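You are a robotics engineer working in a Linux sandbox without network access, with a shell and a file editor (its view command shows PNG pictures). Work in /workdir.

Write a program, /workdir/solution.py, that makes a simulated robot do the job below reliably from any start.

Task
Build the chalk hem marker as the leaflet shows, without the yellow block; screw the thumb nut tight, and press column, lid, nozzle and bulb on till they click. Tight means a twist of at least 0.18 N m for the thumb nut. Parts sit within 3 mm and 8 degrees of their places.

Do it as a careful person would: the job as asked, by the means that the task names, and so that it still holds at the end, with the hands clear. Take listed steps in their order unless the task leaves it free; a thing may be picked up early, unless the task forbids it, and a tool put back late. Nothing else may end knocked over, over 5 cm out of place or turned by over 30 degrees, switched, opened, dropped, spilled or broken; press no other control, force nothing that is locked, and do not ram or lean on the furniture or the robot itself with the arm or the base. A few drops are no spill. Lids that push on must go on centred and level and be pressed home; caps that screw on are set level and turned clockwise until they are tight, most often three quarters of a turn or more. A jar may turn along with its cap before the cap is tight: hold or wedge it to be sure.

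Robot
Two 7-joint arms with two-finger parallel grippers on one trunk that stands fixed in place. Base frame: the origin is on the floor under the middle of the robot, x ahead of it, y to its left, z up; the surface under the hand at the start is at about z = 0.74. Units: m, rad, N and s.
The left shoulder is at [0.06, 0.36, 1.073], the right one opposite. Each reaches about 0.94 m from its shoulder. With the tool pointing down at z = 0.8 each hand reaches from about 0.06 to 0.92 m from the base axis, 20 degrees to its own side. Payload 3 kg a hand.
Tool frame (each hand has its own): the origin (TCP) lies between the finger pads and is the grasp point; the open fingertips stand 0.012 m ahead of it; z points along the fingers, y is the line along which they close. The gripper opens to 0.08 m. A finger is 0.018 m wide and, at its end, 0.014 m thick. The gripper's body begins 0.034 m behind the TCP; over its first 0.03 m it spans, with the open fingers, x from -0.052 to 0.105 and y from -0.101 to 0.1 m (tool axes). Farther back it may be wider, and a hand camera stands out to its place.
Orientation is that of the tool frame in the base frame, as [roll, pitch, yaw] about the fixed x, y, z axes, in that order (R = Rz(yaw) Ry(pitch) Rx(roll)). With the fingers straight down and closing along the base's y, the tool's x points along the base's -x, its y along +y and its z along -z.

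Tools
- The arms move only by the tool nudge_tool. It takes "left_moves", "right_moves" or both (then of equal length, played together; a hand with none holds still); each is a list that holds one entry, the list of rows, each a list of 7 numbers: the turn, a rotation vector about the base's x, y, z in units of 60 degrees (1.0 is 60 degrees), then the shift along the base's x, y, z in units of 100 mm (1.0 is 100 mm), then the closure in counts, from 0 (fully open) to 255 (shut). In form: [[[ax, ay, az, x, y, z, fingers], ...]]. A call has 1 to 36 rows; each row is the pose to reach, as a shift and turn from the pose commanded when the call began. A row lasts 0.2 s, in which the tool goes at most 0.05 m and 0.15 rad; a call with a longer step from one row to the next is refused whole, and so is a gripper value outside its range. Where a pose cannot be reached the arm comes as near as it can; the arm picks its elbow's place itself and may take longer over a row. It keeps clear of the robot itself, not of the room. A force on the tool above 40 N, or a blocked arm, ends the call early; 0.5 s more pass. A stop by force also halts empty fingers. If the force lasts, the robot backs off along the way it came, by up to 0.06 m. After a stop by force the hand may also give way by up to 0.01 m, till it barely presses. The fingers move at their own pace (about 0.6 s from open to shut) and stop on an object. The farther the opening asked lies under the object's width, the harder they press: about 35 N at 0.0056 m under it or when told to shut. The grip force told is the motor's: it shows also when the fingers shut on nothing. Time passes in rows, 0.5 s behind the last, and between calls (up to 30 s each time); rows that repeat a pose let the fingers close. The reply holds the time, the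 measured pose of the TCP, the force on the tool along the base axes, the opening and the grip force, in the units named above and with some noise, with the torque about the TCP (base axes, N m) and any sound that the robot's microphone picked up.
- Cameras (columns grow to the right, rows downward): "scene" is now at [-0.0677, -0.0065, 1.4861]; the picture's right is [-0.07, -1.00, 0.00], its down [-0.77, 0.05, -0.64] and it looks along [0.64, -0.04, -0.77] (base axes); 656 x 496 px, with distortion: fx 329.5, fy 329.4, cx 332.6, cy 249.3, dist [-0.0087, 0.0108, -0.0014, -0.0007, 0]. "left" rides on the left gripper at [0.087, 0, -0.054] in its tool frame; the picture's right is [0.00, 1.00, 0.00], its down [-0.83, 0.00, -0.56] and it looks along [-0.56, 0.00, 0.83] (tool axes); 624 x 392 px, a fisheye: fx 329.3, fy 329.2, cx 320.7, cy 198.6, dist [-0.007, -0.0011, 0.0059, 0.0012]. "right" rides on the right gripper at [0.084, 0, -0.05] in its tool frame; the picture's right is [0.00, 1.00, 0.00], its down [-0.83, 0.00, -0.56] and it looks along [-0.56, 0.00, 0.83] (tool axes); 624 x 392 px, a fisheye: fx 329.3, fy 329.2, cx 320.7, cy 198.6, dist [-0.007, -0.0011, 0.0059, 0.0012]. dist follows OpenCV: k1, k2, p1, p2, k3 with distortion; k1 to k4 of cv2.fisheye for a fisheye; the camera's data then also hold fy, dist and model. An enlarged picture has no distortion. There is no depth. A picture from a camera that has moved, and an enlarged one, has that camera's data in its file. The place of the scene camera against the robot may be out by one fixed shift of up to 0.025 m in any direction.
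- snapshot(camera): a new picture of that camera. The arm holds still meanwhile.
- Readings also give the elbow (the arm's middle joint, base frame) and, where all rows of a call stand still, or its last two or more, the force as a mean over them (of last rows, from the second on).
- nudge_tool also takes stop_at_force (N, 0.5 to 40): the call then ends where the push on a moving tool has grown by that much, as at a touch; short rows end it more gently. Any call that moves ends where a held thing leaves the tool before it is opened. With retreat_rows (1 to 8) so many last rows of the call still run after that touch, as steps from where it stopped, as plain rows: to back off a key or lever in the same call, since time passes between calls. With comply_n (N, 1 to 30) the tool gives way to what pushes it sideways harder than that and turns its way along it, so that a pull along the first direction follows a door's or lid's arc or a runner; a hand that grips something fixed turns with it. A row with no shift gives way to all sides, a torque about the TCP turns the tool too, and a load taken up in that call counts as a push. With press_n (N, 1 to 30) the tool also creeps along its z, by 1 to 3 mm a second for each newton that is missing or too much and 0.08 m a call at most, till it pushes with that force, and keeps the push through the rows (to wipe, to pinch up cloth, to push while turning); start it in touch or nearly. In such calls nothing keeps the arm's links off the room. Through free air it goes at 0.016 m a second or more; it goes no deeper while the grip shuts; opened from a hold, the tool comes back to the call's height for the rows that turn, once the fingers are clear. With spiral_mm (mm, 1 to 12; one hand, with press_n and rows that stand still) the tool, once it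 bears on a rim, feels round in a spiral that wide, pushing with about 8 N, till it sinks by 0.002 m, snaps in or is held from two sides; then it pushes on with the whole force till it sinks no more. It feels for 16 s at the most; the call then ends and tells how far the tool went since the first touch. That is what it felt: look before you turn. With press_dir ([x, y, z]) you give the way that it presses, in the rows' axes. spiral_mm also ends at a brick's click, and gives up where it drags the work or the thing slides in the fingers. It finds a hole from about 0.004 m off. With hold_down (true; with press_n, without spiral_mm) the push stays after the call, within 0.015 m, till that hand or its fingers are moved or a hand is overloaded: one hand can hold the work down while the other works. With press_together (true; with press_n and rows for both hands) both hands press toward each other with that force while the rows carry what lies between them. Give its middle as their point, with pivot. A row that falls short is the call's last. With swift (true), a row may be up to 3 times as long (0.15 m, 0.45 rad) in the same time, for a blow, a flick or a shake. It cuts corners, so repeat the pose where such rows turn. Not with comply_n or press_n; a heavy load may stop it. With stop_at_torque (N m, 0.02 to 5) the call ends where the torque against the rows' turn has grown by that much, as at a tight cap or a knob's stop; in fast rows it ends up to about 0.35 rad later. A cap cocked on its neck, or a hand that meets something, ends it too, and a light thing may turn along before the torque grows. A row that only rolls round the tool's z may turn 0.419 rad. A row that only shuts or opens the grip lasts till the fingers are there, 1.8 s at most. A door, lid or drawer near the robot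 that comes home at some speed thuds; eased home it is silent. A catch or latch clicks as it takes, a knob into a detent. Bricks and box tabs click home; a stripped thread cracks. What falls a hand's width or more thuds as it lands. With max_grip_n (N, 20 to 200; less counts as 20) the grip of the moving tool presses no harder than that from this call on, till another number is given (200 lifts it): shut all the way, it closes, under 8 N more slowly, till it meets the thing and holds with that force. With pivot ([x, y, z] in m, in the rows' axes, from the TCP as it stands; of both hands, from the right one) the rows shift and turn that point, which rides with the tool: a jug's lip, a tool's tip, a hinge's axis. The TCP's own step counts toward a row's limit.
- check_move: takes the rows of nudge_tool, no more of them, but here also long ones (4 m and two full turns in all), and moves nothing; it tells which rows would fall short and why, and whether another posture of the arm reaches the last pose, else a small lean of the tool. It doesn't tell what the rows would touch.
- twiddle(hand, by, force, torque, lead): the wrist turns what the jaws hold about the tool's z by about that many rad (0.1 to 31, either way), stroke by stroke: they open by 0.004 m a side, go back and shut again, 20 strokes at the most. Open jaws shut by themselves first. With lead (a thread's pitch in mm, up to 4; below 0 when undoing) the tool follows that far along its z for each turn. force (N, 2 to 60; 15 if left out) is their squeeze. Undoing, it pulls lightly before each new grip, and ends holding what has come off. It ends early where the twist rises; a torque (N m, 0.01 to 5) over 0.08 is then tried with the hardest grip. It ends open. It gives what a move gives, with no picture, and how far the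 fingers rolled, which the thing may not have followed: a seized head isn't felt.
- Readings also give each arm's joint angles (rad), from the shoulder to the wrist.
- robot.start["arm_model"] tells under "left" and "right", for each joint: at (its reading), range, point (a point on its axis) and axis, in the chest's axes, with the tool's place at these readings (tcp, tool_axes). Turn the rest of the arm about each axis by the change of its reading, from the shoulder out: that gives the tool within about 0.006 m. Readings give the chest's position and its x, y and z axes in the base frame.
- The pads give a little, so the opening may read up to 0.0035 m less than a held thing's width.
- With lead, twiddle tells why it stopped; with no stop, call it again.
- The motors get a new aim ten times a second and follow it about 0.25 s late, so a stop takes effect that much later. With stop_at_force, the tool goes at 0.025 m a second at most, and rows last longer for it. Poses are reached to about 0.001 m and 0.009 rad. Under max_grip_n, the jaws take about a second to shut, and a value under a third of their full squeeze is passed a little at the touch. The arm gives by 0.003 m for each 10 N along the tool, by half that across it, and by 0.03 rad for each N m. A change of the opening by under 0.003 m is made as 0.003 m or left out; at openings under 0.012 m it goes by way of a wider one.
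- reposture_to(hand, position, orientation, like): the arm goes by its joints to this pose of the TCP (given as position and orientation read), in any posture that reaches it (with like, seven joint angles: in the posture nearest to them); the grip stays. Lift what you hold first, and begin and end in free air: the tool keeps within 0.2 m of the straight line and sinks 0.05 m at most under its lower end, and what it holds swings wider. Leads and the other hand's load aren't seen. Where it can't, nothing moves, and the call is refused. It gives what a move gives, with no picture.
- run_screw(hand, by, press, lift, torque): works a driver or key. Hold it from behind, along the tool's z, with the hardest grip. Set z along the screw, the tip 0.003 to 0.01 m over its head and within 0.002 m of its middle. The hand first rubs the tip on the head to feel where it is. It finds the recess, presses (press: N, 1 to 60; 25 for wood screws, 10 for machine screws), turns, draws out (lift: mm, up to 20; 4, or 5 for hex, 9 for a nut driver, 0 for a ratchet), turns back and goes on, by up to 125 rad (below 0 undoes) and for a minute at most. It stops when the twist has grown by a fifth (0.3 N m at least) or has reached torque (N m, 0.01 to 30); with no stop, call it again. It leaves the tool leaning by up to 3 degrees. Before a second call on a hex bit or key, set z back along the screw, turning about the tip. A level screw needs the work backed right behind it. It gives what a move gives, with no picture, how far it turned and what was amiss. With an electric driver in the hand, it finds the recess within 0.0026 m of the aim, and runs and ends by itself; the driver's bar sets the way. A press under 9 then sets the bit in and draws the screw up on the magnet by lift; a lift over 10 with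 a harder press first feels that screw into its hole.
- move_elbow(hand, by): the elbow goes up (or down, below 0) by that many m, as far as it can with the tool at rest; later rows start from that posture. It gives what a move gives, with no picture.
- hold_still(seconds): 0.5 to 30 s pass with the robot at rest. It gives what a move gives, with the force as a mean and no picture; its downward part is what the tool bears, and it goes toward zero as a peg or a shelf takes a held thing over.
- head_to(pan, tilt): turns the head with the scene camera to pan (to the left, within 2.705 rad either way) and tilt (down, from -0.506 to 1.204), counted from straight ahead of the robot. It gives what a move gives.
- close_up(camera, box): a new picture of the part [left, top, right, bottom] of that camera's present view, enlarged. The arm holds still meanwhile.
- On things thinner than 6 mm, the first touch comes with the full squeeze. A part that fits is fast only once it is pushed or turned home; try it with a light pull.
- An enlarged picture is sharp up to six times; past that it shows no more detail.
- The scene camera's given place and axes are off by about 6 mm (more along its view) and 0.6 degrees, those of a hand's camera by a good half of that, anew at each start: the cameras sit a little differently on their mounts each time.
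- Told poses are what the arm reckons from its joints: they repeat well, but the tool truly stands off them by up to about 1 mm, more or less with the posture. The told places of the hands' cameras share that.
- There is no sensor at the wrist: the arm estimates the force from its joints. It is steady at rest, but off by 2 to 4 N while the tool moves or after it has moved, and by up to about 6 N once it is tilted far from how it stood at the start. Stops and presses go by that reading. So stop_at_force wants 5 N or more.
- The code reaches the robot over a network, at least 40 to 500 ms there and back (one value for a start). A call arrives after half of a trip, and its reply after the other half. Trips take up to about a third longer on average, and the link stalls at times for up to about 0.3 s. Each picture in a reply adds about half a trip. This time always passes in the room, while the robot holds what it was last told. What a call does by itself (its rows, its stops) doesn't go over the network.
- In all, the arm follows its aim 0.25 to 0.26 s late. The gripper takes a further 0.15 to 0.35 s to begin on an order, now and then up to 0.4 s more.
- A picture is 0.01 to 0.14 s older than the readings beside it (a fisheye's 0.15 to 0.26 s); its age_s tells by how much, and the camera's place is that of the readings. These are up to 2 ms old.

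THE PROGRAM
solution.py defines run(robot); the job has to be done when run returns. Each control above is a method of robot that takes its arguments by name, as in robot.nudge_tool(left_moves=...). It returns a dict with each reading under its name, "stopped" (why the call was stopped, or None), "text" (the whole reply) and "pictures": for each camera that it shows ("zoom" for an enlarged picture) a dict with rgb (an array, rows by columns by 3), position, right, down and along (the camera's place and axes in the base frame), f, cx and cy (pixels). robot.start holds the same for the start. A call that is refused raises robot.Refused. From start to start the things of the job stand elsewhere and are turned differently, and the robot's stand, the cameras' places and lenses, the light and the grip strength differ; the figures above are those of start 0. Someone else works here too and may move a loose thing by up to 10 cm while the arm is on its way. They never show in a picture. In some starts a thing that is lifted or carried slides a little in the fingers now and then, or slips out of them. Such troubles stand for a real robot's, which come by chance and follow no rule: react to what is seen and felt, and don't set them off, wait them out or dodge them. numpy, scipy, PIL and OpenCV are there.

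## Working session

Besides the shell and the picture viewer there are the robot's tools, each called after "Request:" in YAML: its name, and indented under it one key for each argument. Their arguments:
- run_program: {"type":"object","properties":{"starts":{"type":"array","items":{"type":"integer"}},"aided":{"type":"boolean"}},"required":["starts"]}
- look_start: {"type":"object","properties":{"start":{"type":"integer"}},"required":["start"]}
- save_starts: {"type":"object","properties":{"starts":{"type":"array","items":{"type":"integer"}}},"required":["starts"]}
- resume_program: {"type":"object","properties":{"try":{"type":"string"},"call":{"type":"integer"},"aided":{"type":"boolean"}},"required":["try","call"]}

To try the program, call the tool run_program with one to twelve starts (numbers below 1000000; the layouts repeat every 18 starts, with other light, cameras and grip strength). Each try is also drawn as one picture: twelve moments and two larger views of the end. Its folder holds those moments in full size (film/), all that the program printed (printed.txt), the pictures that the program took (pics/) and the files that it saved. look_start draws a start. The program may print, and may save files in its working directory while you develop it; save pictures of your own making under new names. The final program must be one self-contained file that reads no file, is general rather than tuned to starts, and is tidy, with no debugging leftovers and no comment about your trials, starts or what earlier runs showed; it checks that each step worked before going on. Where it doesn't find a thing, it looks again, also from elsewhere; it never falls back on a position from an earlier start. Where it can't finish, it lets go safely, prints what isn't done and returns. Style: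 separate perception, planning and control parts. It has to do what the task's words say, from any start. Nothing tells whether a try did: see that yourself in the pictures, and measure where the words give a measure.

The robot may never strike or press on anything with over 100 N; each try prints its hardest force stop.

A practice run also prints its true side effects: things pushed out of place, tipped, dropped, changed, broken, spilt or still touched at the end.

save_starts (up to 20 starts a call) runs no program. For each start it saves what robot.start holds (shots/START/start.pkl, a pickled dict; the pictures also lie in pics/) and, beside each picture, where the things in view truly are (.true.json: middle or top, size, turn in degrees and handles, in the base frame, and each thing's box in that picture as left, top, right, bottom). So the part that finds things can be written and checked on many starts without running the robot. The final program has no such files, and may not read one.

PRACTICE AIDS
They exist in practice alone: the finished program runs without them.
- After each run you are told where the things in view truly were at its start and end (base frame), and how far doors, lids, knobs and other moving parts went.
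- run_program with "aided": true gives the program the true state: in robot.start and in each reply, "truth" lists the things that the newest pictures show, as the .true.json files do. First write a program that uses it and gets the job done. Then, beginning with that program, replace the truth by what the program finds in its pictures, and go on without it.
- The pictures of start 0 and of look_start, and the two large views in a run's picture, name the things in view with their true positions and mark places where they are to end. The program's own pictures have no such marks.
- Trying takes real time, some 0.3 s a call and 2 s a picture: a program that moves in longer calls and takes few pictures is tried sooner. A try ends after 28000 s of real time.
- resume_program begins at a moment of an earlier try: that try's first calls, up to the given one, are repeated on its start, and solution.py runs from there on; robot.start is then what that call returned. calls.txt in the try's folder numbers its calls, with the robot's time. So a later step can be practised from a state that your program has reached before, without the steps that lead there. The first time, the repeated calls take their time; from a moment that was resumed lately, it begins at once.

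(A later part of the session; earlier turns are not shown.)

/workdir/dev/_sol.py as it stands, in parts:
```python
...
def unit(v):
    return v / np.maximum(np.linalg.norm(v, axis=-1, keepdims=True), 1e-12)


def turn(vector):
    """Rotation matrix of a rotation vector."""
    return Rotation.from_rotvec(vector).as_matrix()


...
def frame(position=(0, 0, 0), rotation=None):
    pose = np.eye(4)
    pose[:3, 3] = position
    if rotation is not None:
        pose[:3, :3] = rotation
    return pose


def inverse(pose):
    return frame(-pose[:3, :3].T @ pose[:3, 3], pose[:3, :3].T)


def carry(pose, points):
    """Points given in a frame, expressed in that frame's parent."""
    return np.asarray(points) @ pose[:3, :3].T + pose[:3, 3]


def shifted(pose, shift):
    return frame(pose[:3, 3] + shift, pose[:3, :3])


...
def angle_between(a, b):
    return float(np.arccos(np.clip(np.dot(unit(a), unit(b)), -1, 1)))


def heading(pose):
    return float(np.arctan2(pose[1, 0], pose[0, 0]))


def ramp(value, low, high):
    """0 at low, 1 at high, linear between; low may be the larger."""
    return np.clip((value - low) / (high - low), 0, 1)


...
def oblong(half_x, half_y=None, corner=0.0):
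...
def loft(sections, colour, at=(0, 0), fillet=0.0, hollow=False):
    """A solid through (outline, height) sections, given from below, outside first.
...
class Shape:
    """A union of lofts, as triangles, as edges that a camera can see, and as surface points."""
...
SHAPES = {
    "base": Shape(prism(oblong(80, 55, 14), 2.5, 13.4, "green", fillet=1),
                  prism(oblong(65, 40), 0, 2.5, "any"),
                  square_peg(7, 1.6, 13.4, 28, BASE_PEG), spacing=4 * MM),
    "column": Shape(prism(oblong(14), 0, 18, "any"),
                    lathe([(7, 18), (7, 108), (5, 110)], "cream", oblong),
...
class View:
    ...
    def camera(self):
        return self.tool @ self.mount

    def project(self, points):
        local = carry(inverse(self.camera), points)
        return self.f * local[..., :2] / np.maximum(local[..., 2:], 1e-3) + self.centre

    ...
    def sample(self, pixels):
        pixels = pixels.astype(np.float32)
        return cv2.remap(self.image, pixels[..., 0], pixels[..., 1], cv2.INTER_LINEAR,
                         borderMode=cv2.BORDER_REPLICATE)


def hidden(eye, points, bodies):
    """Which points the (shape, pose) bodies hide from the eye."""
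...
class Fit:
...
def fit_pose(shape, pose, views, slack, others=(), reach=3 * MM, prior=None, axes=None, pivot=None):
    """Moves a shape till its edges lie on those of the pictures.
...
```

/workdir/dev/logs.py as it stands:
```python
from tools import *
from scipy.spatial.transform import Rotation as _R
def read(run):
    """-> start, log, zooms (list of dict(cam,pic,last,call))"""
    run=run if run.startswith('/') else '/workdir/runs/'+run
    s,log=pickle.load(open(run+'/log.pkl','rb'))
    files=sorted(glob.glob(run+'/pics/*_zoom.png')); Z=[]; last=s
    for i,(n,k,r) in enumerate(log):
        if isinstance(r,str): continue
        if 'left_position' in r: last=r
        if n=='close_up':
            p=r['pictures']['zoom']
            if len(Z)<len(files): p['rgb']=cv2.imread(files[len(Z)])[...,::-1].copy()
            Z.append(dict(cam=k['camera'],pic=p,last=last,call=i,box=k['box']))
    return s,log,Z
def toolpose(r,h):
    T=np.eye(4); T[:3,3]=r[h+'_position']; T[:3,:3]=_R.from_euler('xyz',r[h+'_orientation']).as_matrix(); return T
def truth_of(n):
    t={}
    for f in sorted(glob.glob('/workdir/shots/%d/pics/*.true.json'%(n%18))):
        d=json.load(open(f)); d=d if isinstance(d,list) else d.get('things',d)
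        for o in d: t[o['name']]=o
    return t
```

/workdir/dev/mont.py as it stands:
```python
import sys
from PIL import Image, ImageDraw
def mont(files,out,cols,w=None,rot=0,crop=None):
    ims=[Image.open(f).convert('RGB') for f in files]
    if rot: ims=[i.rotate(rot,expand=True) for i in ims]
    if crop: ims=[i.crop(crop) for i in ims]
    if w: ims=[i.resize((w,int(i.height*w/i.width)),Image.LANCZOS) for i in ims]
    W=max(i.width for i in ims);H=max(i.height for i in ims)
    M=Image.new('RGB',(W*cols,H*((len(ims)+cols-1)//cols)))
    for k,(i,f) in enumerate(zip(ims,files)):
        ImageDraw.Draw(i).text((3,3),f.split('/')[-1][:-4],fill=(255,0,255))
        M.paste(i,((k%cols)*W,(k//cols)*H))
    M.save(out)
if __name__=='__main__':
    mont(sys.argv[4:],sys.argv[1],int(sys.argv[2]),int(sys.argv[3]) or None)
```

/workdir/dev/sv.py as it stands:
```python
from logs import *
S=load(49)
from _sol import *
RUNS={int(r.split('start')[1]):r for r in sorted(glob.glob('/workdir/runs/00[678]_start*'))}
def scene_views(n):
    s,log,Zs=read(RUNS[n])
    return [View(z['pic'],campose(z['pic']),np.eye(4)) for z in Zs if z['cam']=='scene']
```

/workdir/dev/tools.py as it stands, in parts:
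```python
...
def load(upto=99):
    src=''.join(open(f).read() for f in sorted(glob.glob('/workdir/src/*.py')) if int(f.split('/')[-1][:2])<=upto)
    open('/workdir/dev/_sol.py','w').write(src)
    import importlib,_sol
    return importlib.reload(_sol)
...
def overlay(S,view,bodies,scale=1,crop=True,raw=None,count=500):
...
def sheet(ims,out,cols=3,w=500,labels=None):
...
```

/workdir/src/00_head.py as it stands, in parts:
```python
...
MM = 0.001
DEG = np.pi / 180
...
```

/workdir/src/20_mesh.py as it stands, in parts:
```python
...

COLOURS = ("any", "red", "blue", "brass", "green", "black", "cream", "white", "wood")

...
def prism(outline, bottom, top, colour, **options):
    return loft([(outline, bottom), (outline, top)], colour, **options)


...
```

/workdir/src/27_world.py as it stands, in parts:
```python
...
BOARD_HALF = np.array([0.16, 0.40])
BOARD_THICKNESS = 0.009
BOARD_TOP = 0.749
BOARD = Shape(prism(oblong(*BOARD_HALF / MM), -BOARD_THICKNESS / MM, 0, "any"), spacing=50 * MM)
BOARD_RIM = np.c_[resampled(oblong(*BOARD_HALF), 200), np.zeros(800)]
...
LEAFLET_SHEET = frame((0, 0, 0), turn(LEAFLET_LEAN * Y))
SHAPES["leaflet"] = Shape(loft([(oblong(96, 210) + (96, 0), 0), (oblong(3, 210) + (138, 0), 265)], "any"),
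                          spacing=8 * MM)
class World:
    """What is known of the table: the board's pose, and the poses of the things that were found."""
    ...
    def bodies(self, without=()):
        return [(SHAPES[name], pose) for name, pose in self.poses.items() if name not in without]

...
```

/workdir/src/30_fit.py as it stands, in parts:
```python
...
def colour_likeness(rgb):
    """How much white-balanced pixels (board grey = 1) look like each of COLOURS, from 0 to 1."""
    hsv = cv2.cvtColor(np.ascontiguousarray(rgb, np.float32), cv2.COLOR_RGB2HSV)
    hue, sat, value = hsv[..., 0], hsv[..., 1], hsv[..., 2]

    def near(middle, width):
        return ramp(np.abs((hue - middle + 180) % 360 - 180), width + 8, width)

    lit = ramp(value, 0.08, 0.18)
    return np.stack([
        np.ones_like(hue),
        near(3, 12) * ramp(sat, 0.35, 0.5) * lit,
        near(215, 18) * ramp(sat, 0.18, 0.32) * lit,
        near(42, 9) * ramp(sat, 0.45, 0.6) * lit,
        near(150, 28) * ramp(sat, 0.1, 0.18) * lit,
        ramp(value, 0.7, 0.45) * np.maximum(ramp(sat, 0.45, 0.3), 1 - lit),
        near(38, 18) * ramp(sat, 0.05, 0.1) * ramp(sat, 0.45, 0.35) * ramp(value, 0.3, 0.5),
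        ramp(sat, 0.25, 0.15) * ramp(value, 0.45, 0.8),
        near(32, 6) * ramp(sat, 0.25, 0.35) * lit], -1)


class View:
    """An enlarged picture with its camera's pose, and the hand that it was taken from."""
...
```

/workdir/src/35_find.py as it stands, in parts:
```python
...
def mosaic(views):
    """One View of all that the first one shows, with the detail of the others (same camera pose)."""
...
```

View /workdir/dev/a.png

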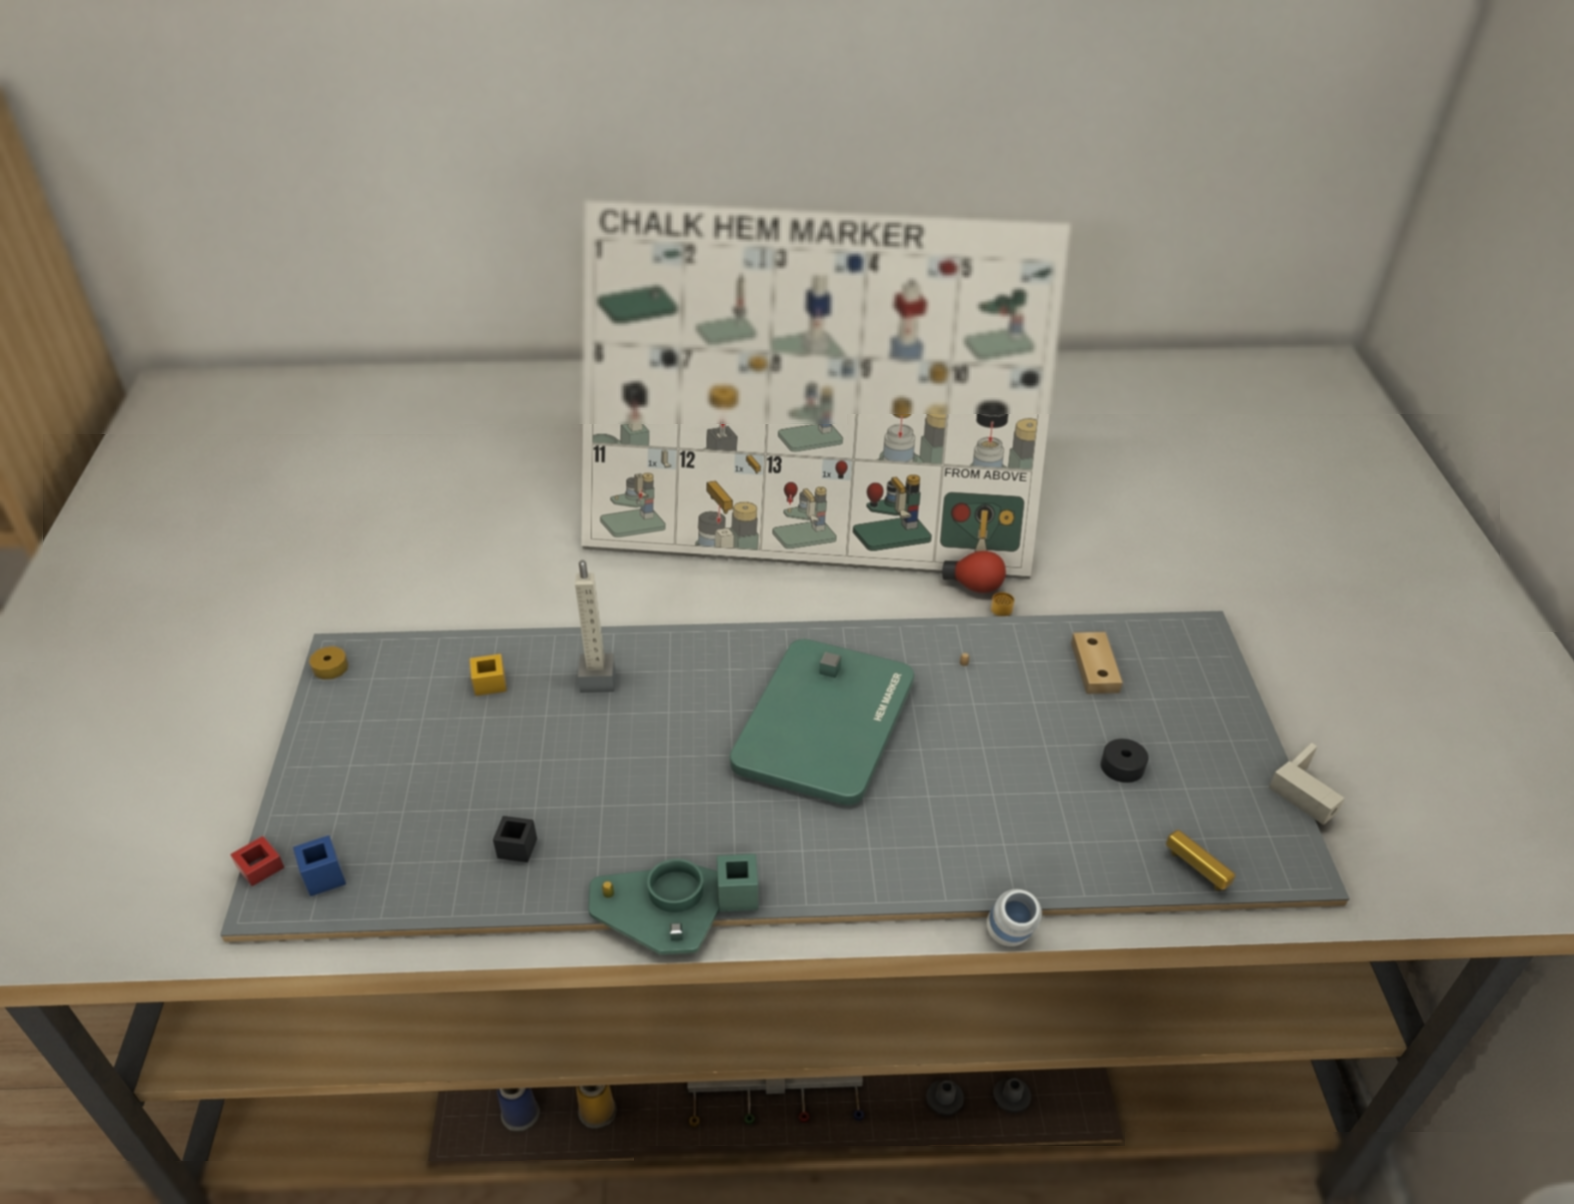

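```bash
cd /workdir && cat >> src/35_find.py <<'EOF'
def find_board(view):
    """The work board: a grey oblong on the lighter table. Gives its Fit."""
    cell = 0.005
    xs, ys = np.arange(0.1, 1.25, cell), np.arange(-0.85, 0.85, cell)
    grid = np.stack(np.broadcast_arrays(xs[:, None], ys, BOARD_TOP), -1)
    top = view.sample(view.project(grid))
    light = top.mean(2)
    table = np.median(top[light > np.percentile(light, 80)], 0)
    tint = top / table
    like = ramp(tint.mean(2), 0.9, 0.78) * ramp(tint.mean(2), 0.25, 0.4) * ramp(tint[..., 0] - tint[..., 2], 0.08, 0.03)
    offsets = np.stack(np.meshgrid(*[np.arange(-95, 96) * cell] * 2, indexing="ij"), -1)
    found = []
    for yaw in np.arange(-24, 25, 2) * DEG:
        beyond = (np.abs(offsets @ turn(yaw * Z)[:2, :2]) - BOARD_HALF).max(-1)
        kernel = np.where(np.abs(beyond) < 0.025, -np.sign(beyond), 0).astype(np.float32)
        response = cv2.filter2D(like.astype(np.float32), -1, kernel)
        best = np.unravel_index(response.argmax(), response.shape)
        found.append((response[best], yaw, best))
    _, yaw, best = max(found)
    pose = frame(grid[best], turn(yaw * Z))
    slack = [0.02] * 3 + [1 * DEG, 1 * DEG, 3 * DEG]
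    return max((fit_pose(BOARD, shifted(pose, rise * ray), [view], slack, reach=0.015, prior=pose)
                for ray in [unit(view.camera[:3, 3] - pose[:3, 3])] for rise in (-0.025, 0, 0.025)),
               key=lambda fit: fit.support)


def board_grey(view, world):
    """The board's colour in a view, as a white balance for its camera."""
    spots = carry(world.board, [(x, y, 0) for x in np.linspace(-0.15, 0.15, 31) for y in np.linspace(-0.39, 0.39, 79)])
    pixels = view.project(spots)
    seen = view.inside(pixels) & ~hidden(view.camera[:3, 3], spots, world.bodies() + view.hand_bodies)
    return np.median(view.sample(pixels[seen][None])[0], 0) if seen.sum() > 30 else view.grey


def find_leaflet(view, world):
    """The leaflet: the printed sheet that leans behind the board. Gives its Fit."""
    light = view.image.mean(2)
    ink = np.minimum(cv2.morphologyEx(light, cv2.MORPH_BLACKHAT, np.ones((9, 9))) / light.clip(20), 0.15)
    ink = cv2.GaussianBlur(ink, (0, 0), 6)
    inside = [(0, y, z) for y in np.linspace(-0.19, 0.19, 16) for z in np.linspace(0.02, 0.28, 10)]
    around = [(0, y, z) for y in (-0.23, 0.23) for z in np.linspace(0.05, 0.28, 10)] \
        + [(0, y, 0.32) for y in np.linspace(-0.19, 0.19, 10)]
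    probes = carry(LEAFLET_SHEET, inside + around)
    weights = np.r_[np.full(len(inside), 1 / len(inside)), np.full(len(around), -1 / len(around))]
    poses = np.array([frame((x, y, -BOARD_THICKNESS), rotation) for rotation in turn(np.arange(-30, 31, 3)[:, None] * DEG * Z)
                      for x in np.arange(0.15, 0.42, 0.01) for y in np.arange(-0.3, 0.3, 0.01)])
    poses = world.board @ poses
    pixels = view.project(probes @ poses[:, :3, :3].transpose(0, 2, 1) + poses[:, None, :3, 3]).astype(np.float32)
    scores = cv2.remap(ink, pixels[..., 0], pixels[..., 1], cv2.INTER_LINEAR) @ weights
    slack = [0.02, 0.02, 1e-4, 1e-4, 1e-4, 5 * DEG]
    fits = [fit_pose(LEAFLET_PRINT, poses[k], [view], slack, reach=0.012) for k in np.argsort(-scores)[:40:5]]
    return max(fits, key=lambda fit: fit.support)


EOF
python3 - <<'EOF'
p='/workdir/src/27_world.py'; s=open(p).read()
s=s.replace('''SHAPES["leaflet"] =''','''LEAFLET_PRINT = Shape(loft([(oblong(1.5, 210) + (1.5, 0), 0), (oblong(1.5, 210) + (136.5, 0), 265)], "any"), spacing=0.05)
SHAPES["leaflet"] =''')
open(p,'w').write(s)
EOF
cd dev && cat > t6.py <<'EOF'
from sv import *
ims=[];out={}
for n in range(18):
    m=mosaic(scene_views(n)); t=time.time(); f=find_board(m); tb=time.time()-t
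    T=truth_of(n); o=T['hem marker work board']
    true=frame([*o['centre'][:2],BOARD_TOP],turn((o['yaw']+90)*DEG*Z))
    fix=frame([*o['centre'][:2],BOARD_TOP],turn(heading(f.pose)*Z))@inverse(f.pose)
    m.tool=fix@m.tool; w=World(fix@f.pose); m.grey=board_grey(m,w)
    t=time.time(); l=find_leaflet(m,w); o=T['hem marker leaflet']
    print(n,'%.2f'%f.support,((f.pose-true)[:3,3]*1e3).round(),'tilt %.2f yaw %.1f'%(angle_between(f.pose[:3,2],Z)/DEG,(heading(f.pose)-heading(true))/DEG),m.grey.round(),'| %.2f'%l.support,(carry(inverse(l.pose),o['centre'])*1e3).round(),'%.1f'%(heading(l.pose)/DEG-o['yaw']-90),'%.1f %.1f s'%(tb,time.time()-t))
    w.poses['leaflet']=l.pose; m.image=m.image.astype(np.float16); out[n]=(m.__dict__,w.board,l.pose)
    if n in(0,6,15): m.image=m.image.astype(np.float32); ims.append(overlay(S,m,[(LEAFLET_PRINT,l.pose)],1)[::-1,::-1])
pickle.dump(out,open('scenes.pkl','wb'))
sheet(ims,'a.png',3,640)
EOF
python3 t6.py
```

```text
Traceback (most recent call last):
  File "/workdir/dev/t6.py", line 9, in <module>
    t=time.time(); l=find_leaflet(m,w); o=T['hem marker leaflet']
                     ~~~~~~~~~~~~^^^^^
  File "/workdir/dev/_sol.py", line 686, in find_leaflet
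    scores = cv2.remap(ink, pixels[..., 0], pixels[..., 1], cv2.INTER_LINEAR) @ weights
             ~~~~~~~~~^^^^^^^^^^^^^^^^^^^^^^^^^^^^^^^^^^^^^^^^^^^^^^^^^^^^^^^
cv2.error: OpenCV(4.12.0) /io/opencv/modules/imgproc/src/imgwarp.cpp:1713: error: (-215:Assertion failed) dst.cols < SHRT_MAX && dst.rows < SHRT_MAX && src.cols < SHRT_MAX && src.rows < SHRT_MAX in function 'remap'
```

View /workdir/dev/a.png

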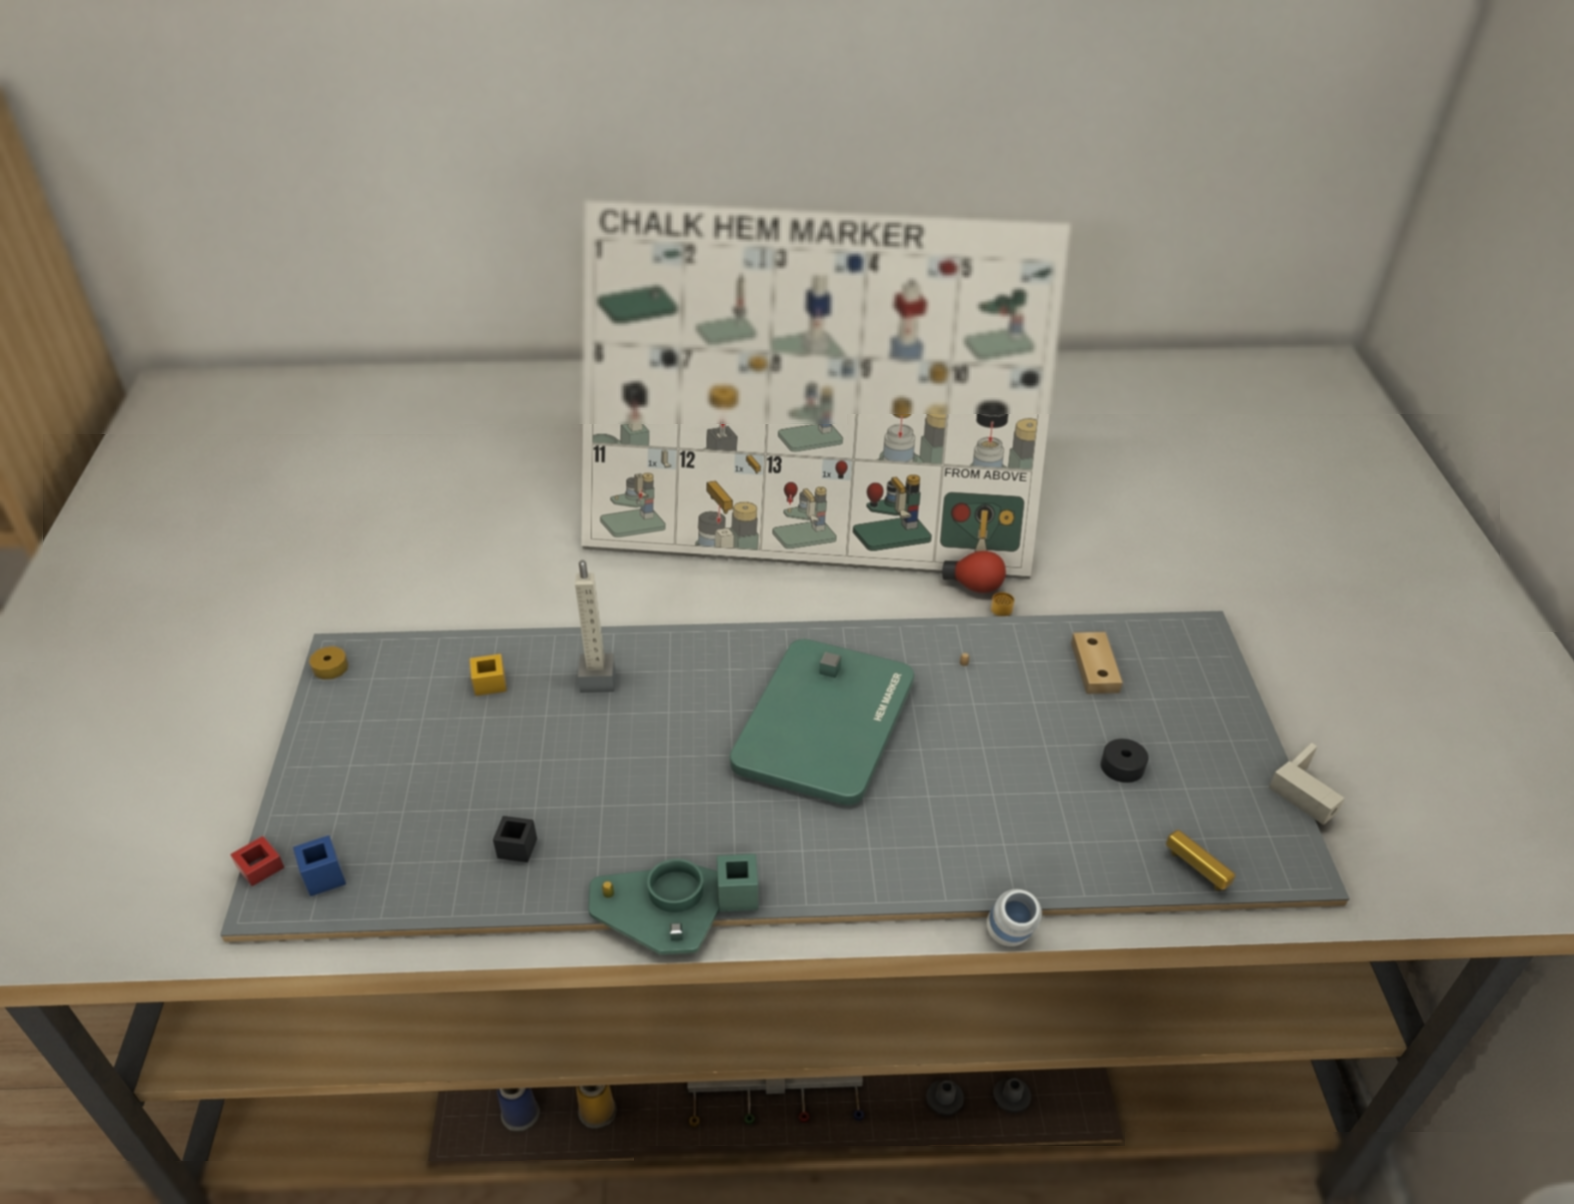

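```bash
cd /workdir && sed -i 's/np.arange(-30, 31, 3)\[:, None\]/np.arange(-28, 29, 4)[:, None]/' src/35_find.py && cd dev && python3 t6.py && python3 mont.py a.png 1 1500 a.png
```

```text
0 0.84 [-19.   3.  15.] tilt 0.45 yaw 0.4 [112. 112. 110.] | 0.73 [ 82.  -3. 133.] 0.4 0.2 0.7 sTraceback (most recent call last):
  File "/workdir/dev/t6.py", line 9, in <module>
    t=time.time(); l=find_leaflet(m,w); o=T['hem marker leaflet']
                                          ~^^^^^^^^^^^^^^^^^^^^^^
KeyError: 'hem marker leaflet'
```

```bash
cd /workdir/dev && sed -i "s/o=T\['hem marker leaflet'\]/o=T.get('hem marker leaflet',dict(centre=[0,0,0],yaw=0))/" t6.py && python3 t6.py && python3 mont.py a.png 1 1500 a.png
```

```text
0 0.84 [-19.   3.  15.] tilt 0.45 yaw 0.4 [112. 112. 110.] | 0.73 [ 82.  -3. 133.] 0.4 0.2 0.6 s
1 0.83 [  6. -16.  -7.] tilt 0.52 yaw 0.1 [117. 118. 114.] | 0.77 [-868. -131. -740.] -91.9 0.2 0.5 s
2 0.89 [-12.  -6.  13.] tilt 0.49 yaw 0.2 [113. 114. 108.] | 0.81 [-798.  373. -740.] -74.7 0.2 0.7 s
3 0.77 [ 2. -7. 10.] tilt 0.33 yaw 0.5 [127. 127. 123.] | 0.83 [ 82.  -2. 133.] 0.4 0.2 0.5 s
4 0.69 [47. 16. -9.] tilt 1.28 yaw -0.6 [141. 139. 132.] | 0.65 [-830.  -71. -740.] -96.0 0.2 0.4 s
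5 0.86 [  2. -12.   5.] tilt 0.44 yaw -0.4 [103. 106. 101.] | 0.79 [-930. -224. -740.] -102.8 0.2 0.4 s
6 0.84 [-5. -7. 12.] tilt 0.46 yaw 0.1 [117. 120. 115.] | 0.83 [-913.  -60. -740.] -98.1 0.2 0.5 s
7 0.85 [ 5. -4. -1.] tilt 0.37 yaw -0.5 [126. 125. 119.] | 0.76 [ 81.   3. 133.] -1.0 0.2 0.5 s
8 0.90 [-4. -8.  4.] tilt 0.58 yaw -0.3 [114. 113. 106.] | 0.89 [-826. -295. -740.] -96.7 0.2 0.5 s
9 0.81 [-6. 13. 11.] tilt 0.59 yaw 0.4 [132. 131. 125.] | 0.77 [ 81.  -4. 133.] -0.2 0.2 0.5 s
10 0.90 [12.  6. 13.] tilt 0.84 yaw -0.4 [128. 125. 116.] | 0.75 [-893.  -15. -740.] -92.2 0.2 0.6 s
11 0.93 [-5.  0. 12.] tilt 0.16 yaw 0.3 [134. 134. 129.] | 0.81 [ 81.  -2. 133.] 0.2 0.2 0.4 s
12 0.85 [14. 18. 10.] tilt 1.24 yaw 0.4 [132. 137. 134.] | 0.69 [ 82.   2. 133.] 0.2 0.2 0.6 s
13 0.98 [ 8. 10.  7.] tilt 0.25 yaw -0.0 [110. 110. 107.] | 0.88 [-913. -121. -740.] -86.4 0.2 0.4 s
14 0.81 [-14.   2.  16.] tilt 0.47 yaw -0.4 [116. 115. 108.] | 0.84 [ 83.   5. 133.] -0.9 0.2 0.4 s
15 0.71 [18. -6.  8.] tilt 0.34 yaw 0.1 [128. 124. 116.] | 0.70 [ 70. -13. 133.] 0.1 0.2 0.6 s
16 0.92 [33. -7. -6.] tilt 0.24 yaw 0.3 [118. 125. 123.] | 0.76 [-883.  425. -740.] -73.3 0.2 0.4 s
17 0.83 [-4.  1. 16.] tilt 0.38 yaw 0.1 [132. 133. 131.] | 0.76 [ 81.  -1. 133.] 0.5 0.2 0.6 s
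```

View /workdir/dev/a.png

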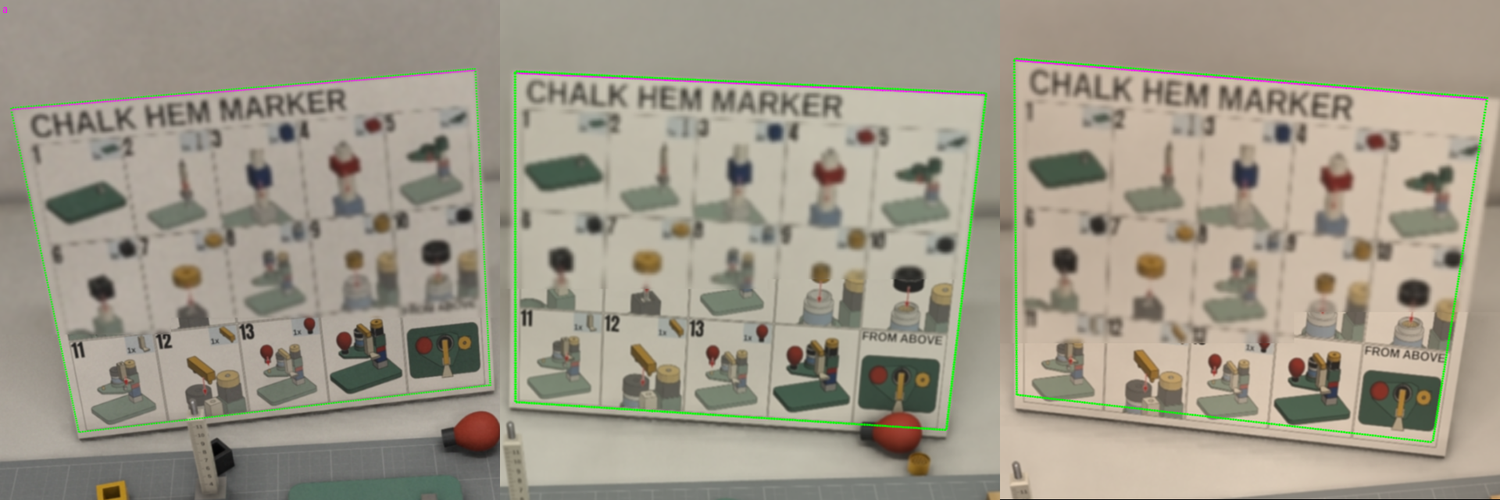

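```bash
cd /workdir && python3 - <<'EOF'
p='/workdir/src/27_world.py'; s=open(p).read()
s=s.replace('''-BOARD_THICKNESS / MM, 0, "any"), spacing=50 * MM)''','''-BOARD_THICKNESS / MM, 0, "any"), spacing=50 * MM)''')
s=s.replace('''BOARD = Shape(prism(oblong(*BOARD_HALF / MM), -BOARD_THICKNESS / MM, 0, "any"), spacing=50 * MM)''','''BOARD = Shape(loft([(oblong(*BOARD_HALF / MM), z) for z in (-9, -3, 0)], ["wood", "grey"]), spacing=50 * MM)''')
open(p,'w').write(s)
p='/workdir/src/20_mesh.py'; s=open(p).read()
s=s.replace('"white", "wood")','"white", "wood", "grey")'); open(p,'w').write(s)
p='/workdir/src/30_fit.py'; s=open(p).read()
s=s.replace('''near(32, 6) * ramp(sat, 0.25, 0.35) * lit], -1)''','''near(32, 6) * ramp(sat, 0.25, 0.35) * lit,
        ramp(sat, 0.14, 0.07) * ramp(value, 1.35, 1.15) * ramp(value, 0.4, 0.55)], -1)'''); open(p,'w').write(s)
p='/workdir/src/35_find.py'; s=open(p).read()
s=s.replace('''    slack = [0.02] * 3 + [1 * DEG, 1 * DEG, 3 * DEG]
''','''    view.grey = board_grey(view, World(pose))
    slack = [0.02] * 3 + [0.6 * DEG, 0.6 * DEG, 3 * DEG]
'''); open(p,'w').write(s)
EOF
cd dev && python3 t6.py | cut -c1-70 && python3 - <<'EOF'
from sv import *
D=pickle.load(open('scenes.pkl','rb'))
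def getview(n):
    v=View.__new__(View); v.__dict__.update(D[n][0]); v.image=v.image.astype(np.float32); return v
ims=[]
for n in (9,11,14):
    v=getview(n); o=truth_of(n)['hem marker leaflet']; R=turn((o['yaw']+90)*DEG*Z)
    P=frame(np.r_[o['centre'][:2],.74]-R@[.0965,0,0],R)@frame(rotation=turn(30*DEG*Y))
    g=np.stack(np.broadcast_arrays(0,np.arange(250,-250,-1)[None]*MM,np.arange(340,-30,-1)[:,None]*MM),-1)
    im=v.sample(v.project(carry(P,g))).clip(0,255).astype(np.uint8).copy()
    for y in (40,460): im[::4,y]=(255,0,0)
    for z in (340,40): im[z,::4]=(255,0,0)
    ims.append(im)
v=getview(11); B=D[11][1]
g=np.stack(np.broadcast_arrays(np.arange(160,-210,-1)[:,None]*MM,np.arange(80,-420,-1)[None]*MM,0),-1)
ims.append(v.sample(v.project(carry(B,g+[0,0,.012]))).clip(0,255).astype(np.uint8))
cv2.imwrite('a.png',np.hstack(ims)[...,::-1])
EOF
```

```text
0 0.67 [-11.  -4.   6.] tilt 0.72 yaw 0.6 [110. 111. 109.] | 0.65 [ 79
1 0.73 [  6. -16.  -6.] tilt 0.48 yaw 0.1 [117. 118. 114.] | 0.77 [-86
2 0.65 [-11.  -5.  13.] tilt 0.53 yaw 0.1 [113. 115. 108.] | 0.56 [-80
3 0.64 [ 2. -7. 10.] tilt 0.29 yaw 0.5 [127. 127. 123.] | 0.82 [ 81.  
4 0.68 [31.  7.  8.] tilt 0.67 yaw -0.5 [140. 139. 132.] | 0.76 [-818.
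5 0.72 [  2. -12.   5.] tilt 0.44 yaw -0.4 [103. 106. 101.] | 0.79 [-9
6 0.66 [-0. -5.  8.] tilt 0.78 yaw 0.2 [118. 121. 115.] | 0.86 [-916. 
7 0.69 [ 6. -4. -1.] tilt 0.52 yaw -0.5 [127. 126. 120.] | 0.79 [ 81. 
8 0.71 [-4. -8.  4.] tilt 0.59 yaw -0.3 [114. 113. 106.] | 0.90 [-826.
9 0.63 [-6. 14. 11.] tilt 0.62 yaw 0.3 [132. 131. 125.] | 0.77 [ 80.  
10 0.75 [12.  6. 13.] tilt 0.66 yaw -0.4 [129. 125. 117.] | 0.74 [-894
11 0.70 [ 1. -4.  5.] tilt 0.37 yaw 0.4 [131. 132. 127.] | 0.87 [ 79. 
12 0.69 [15. 18. 10.] tilt 1.15 yaw 0.4 [132. 137. 134.] | 0.58 [ 81. 
13 0.77 [ 8. 10.  7.] tilt 0.24 yaw -0.1 [110. 110. 107.] | 0.87 [-913
14 0.67 [-14.   2.  16.] tilt 0.43 yaw -0.5 [116. 115. 108.] | 0.83 [ 
15 0.70 [ 36. -17. -11.] tilt 0.34 yaw 0.1 [128. 125. 116.] | 0.70 [ 5
16 0.73 [12. -6. 10.] tilt 0.43 yaw 0.3 [123. 128. 128.] | 0.90 [-868.
17 0.65 [ 3. -4.  8.] tilt 0.80 yaw 0.1 [130. 131. 129.] | 0.77 [ 77. 
```

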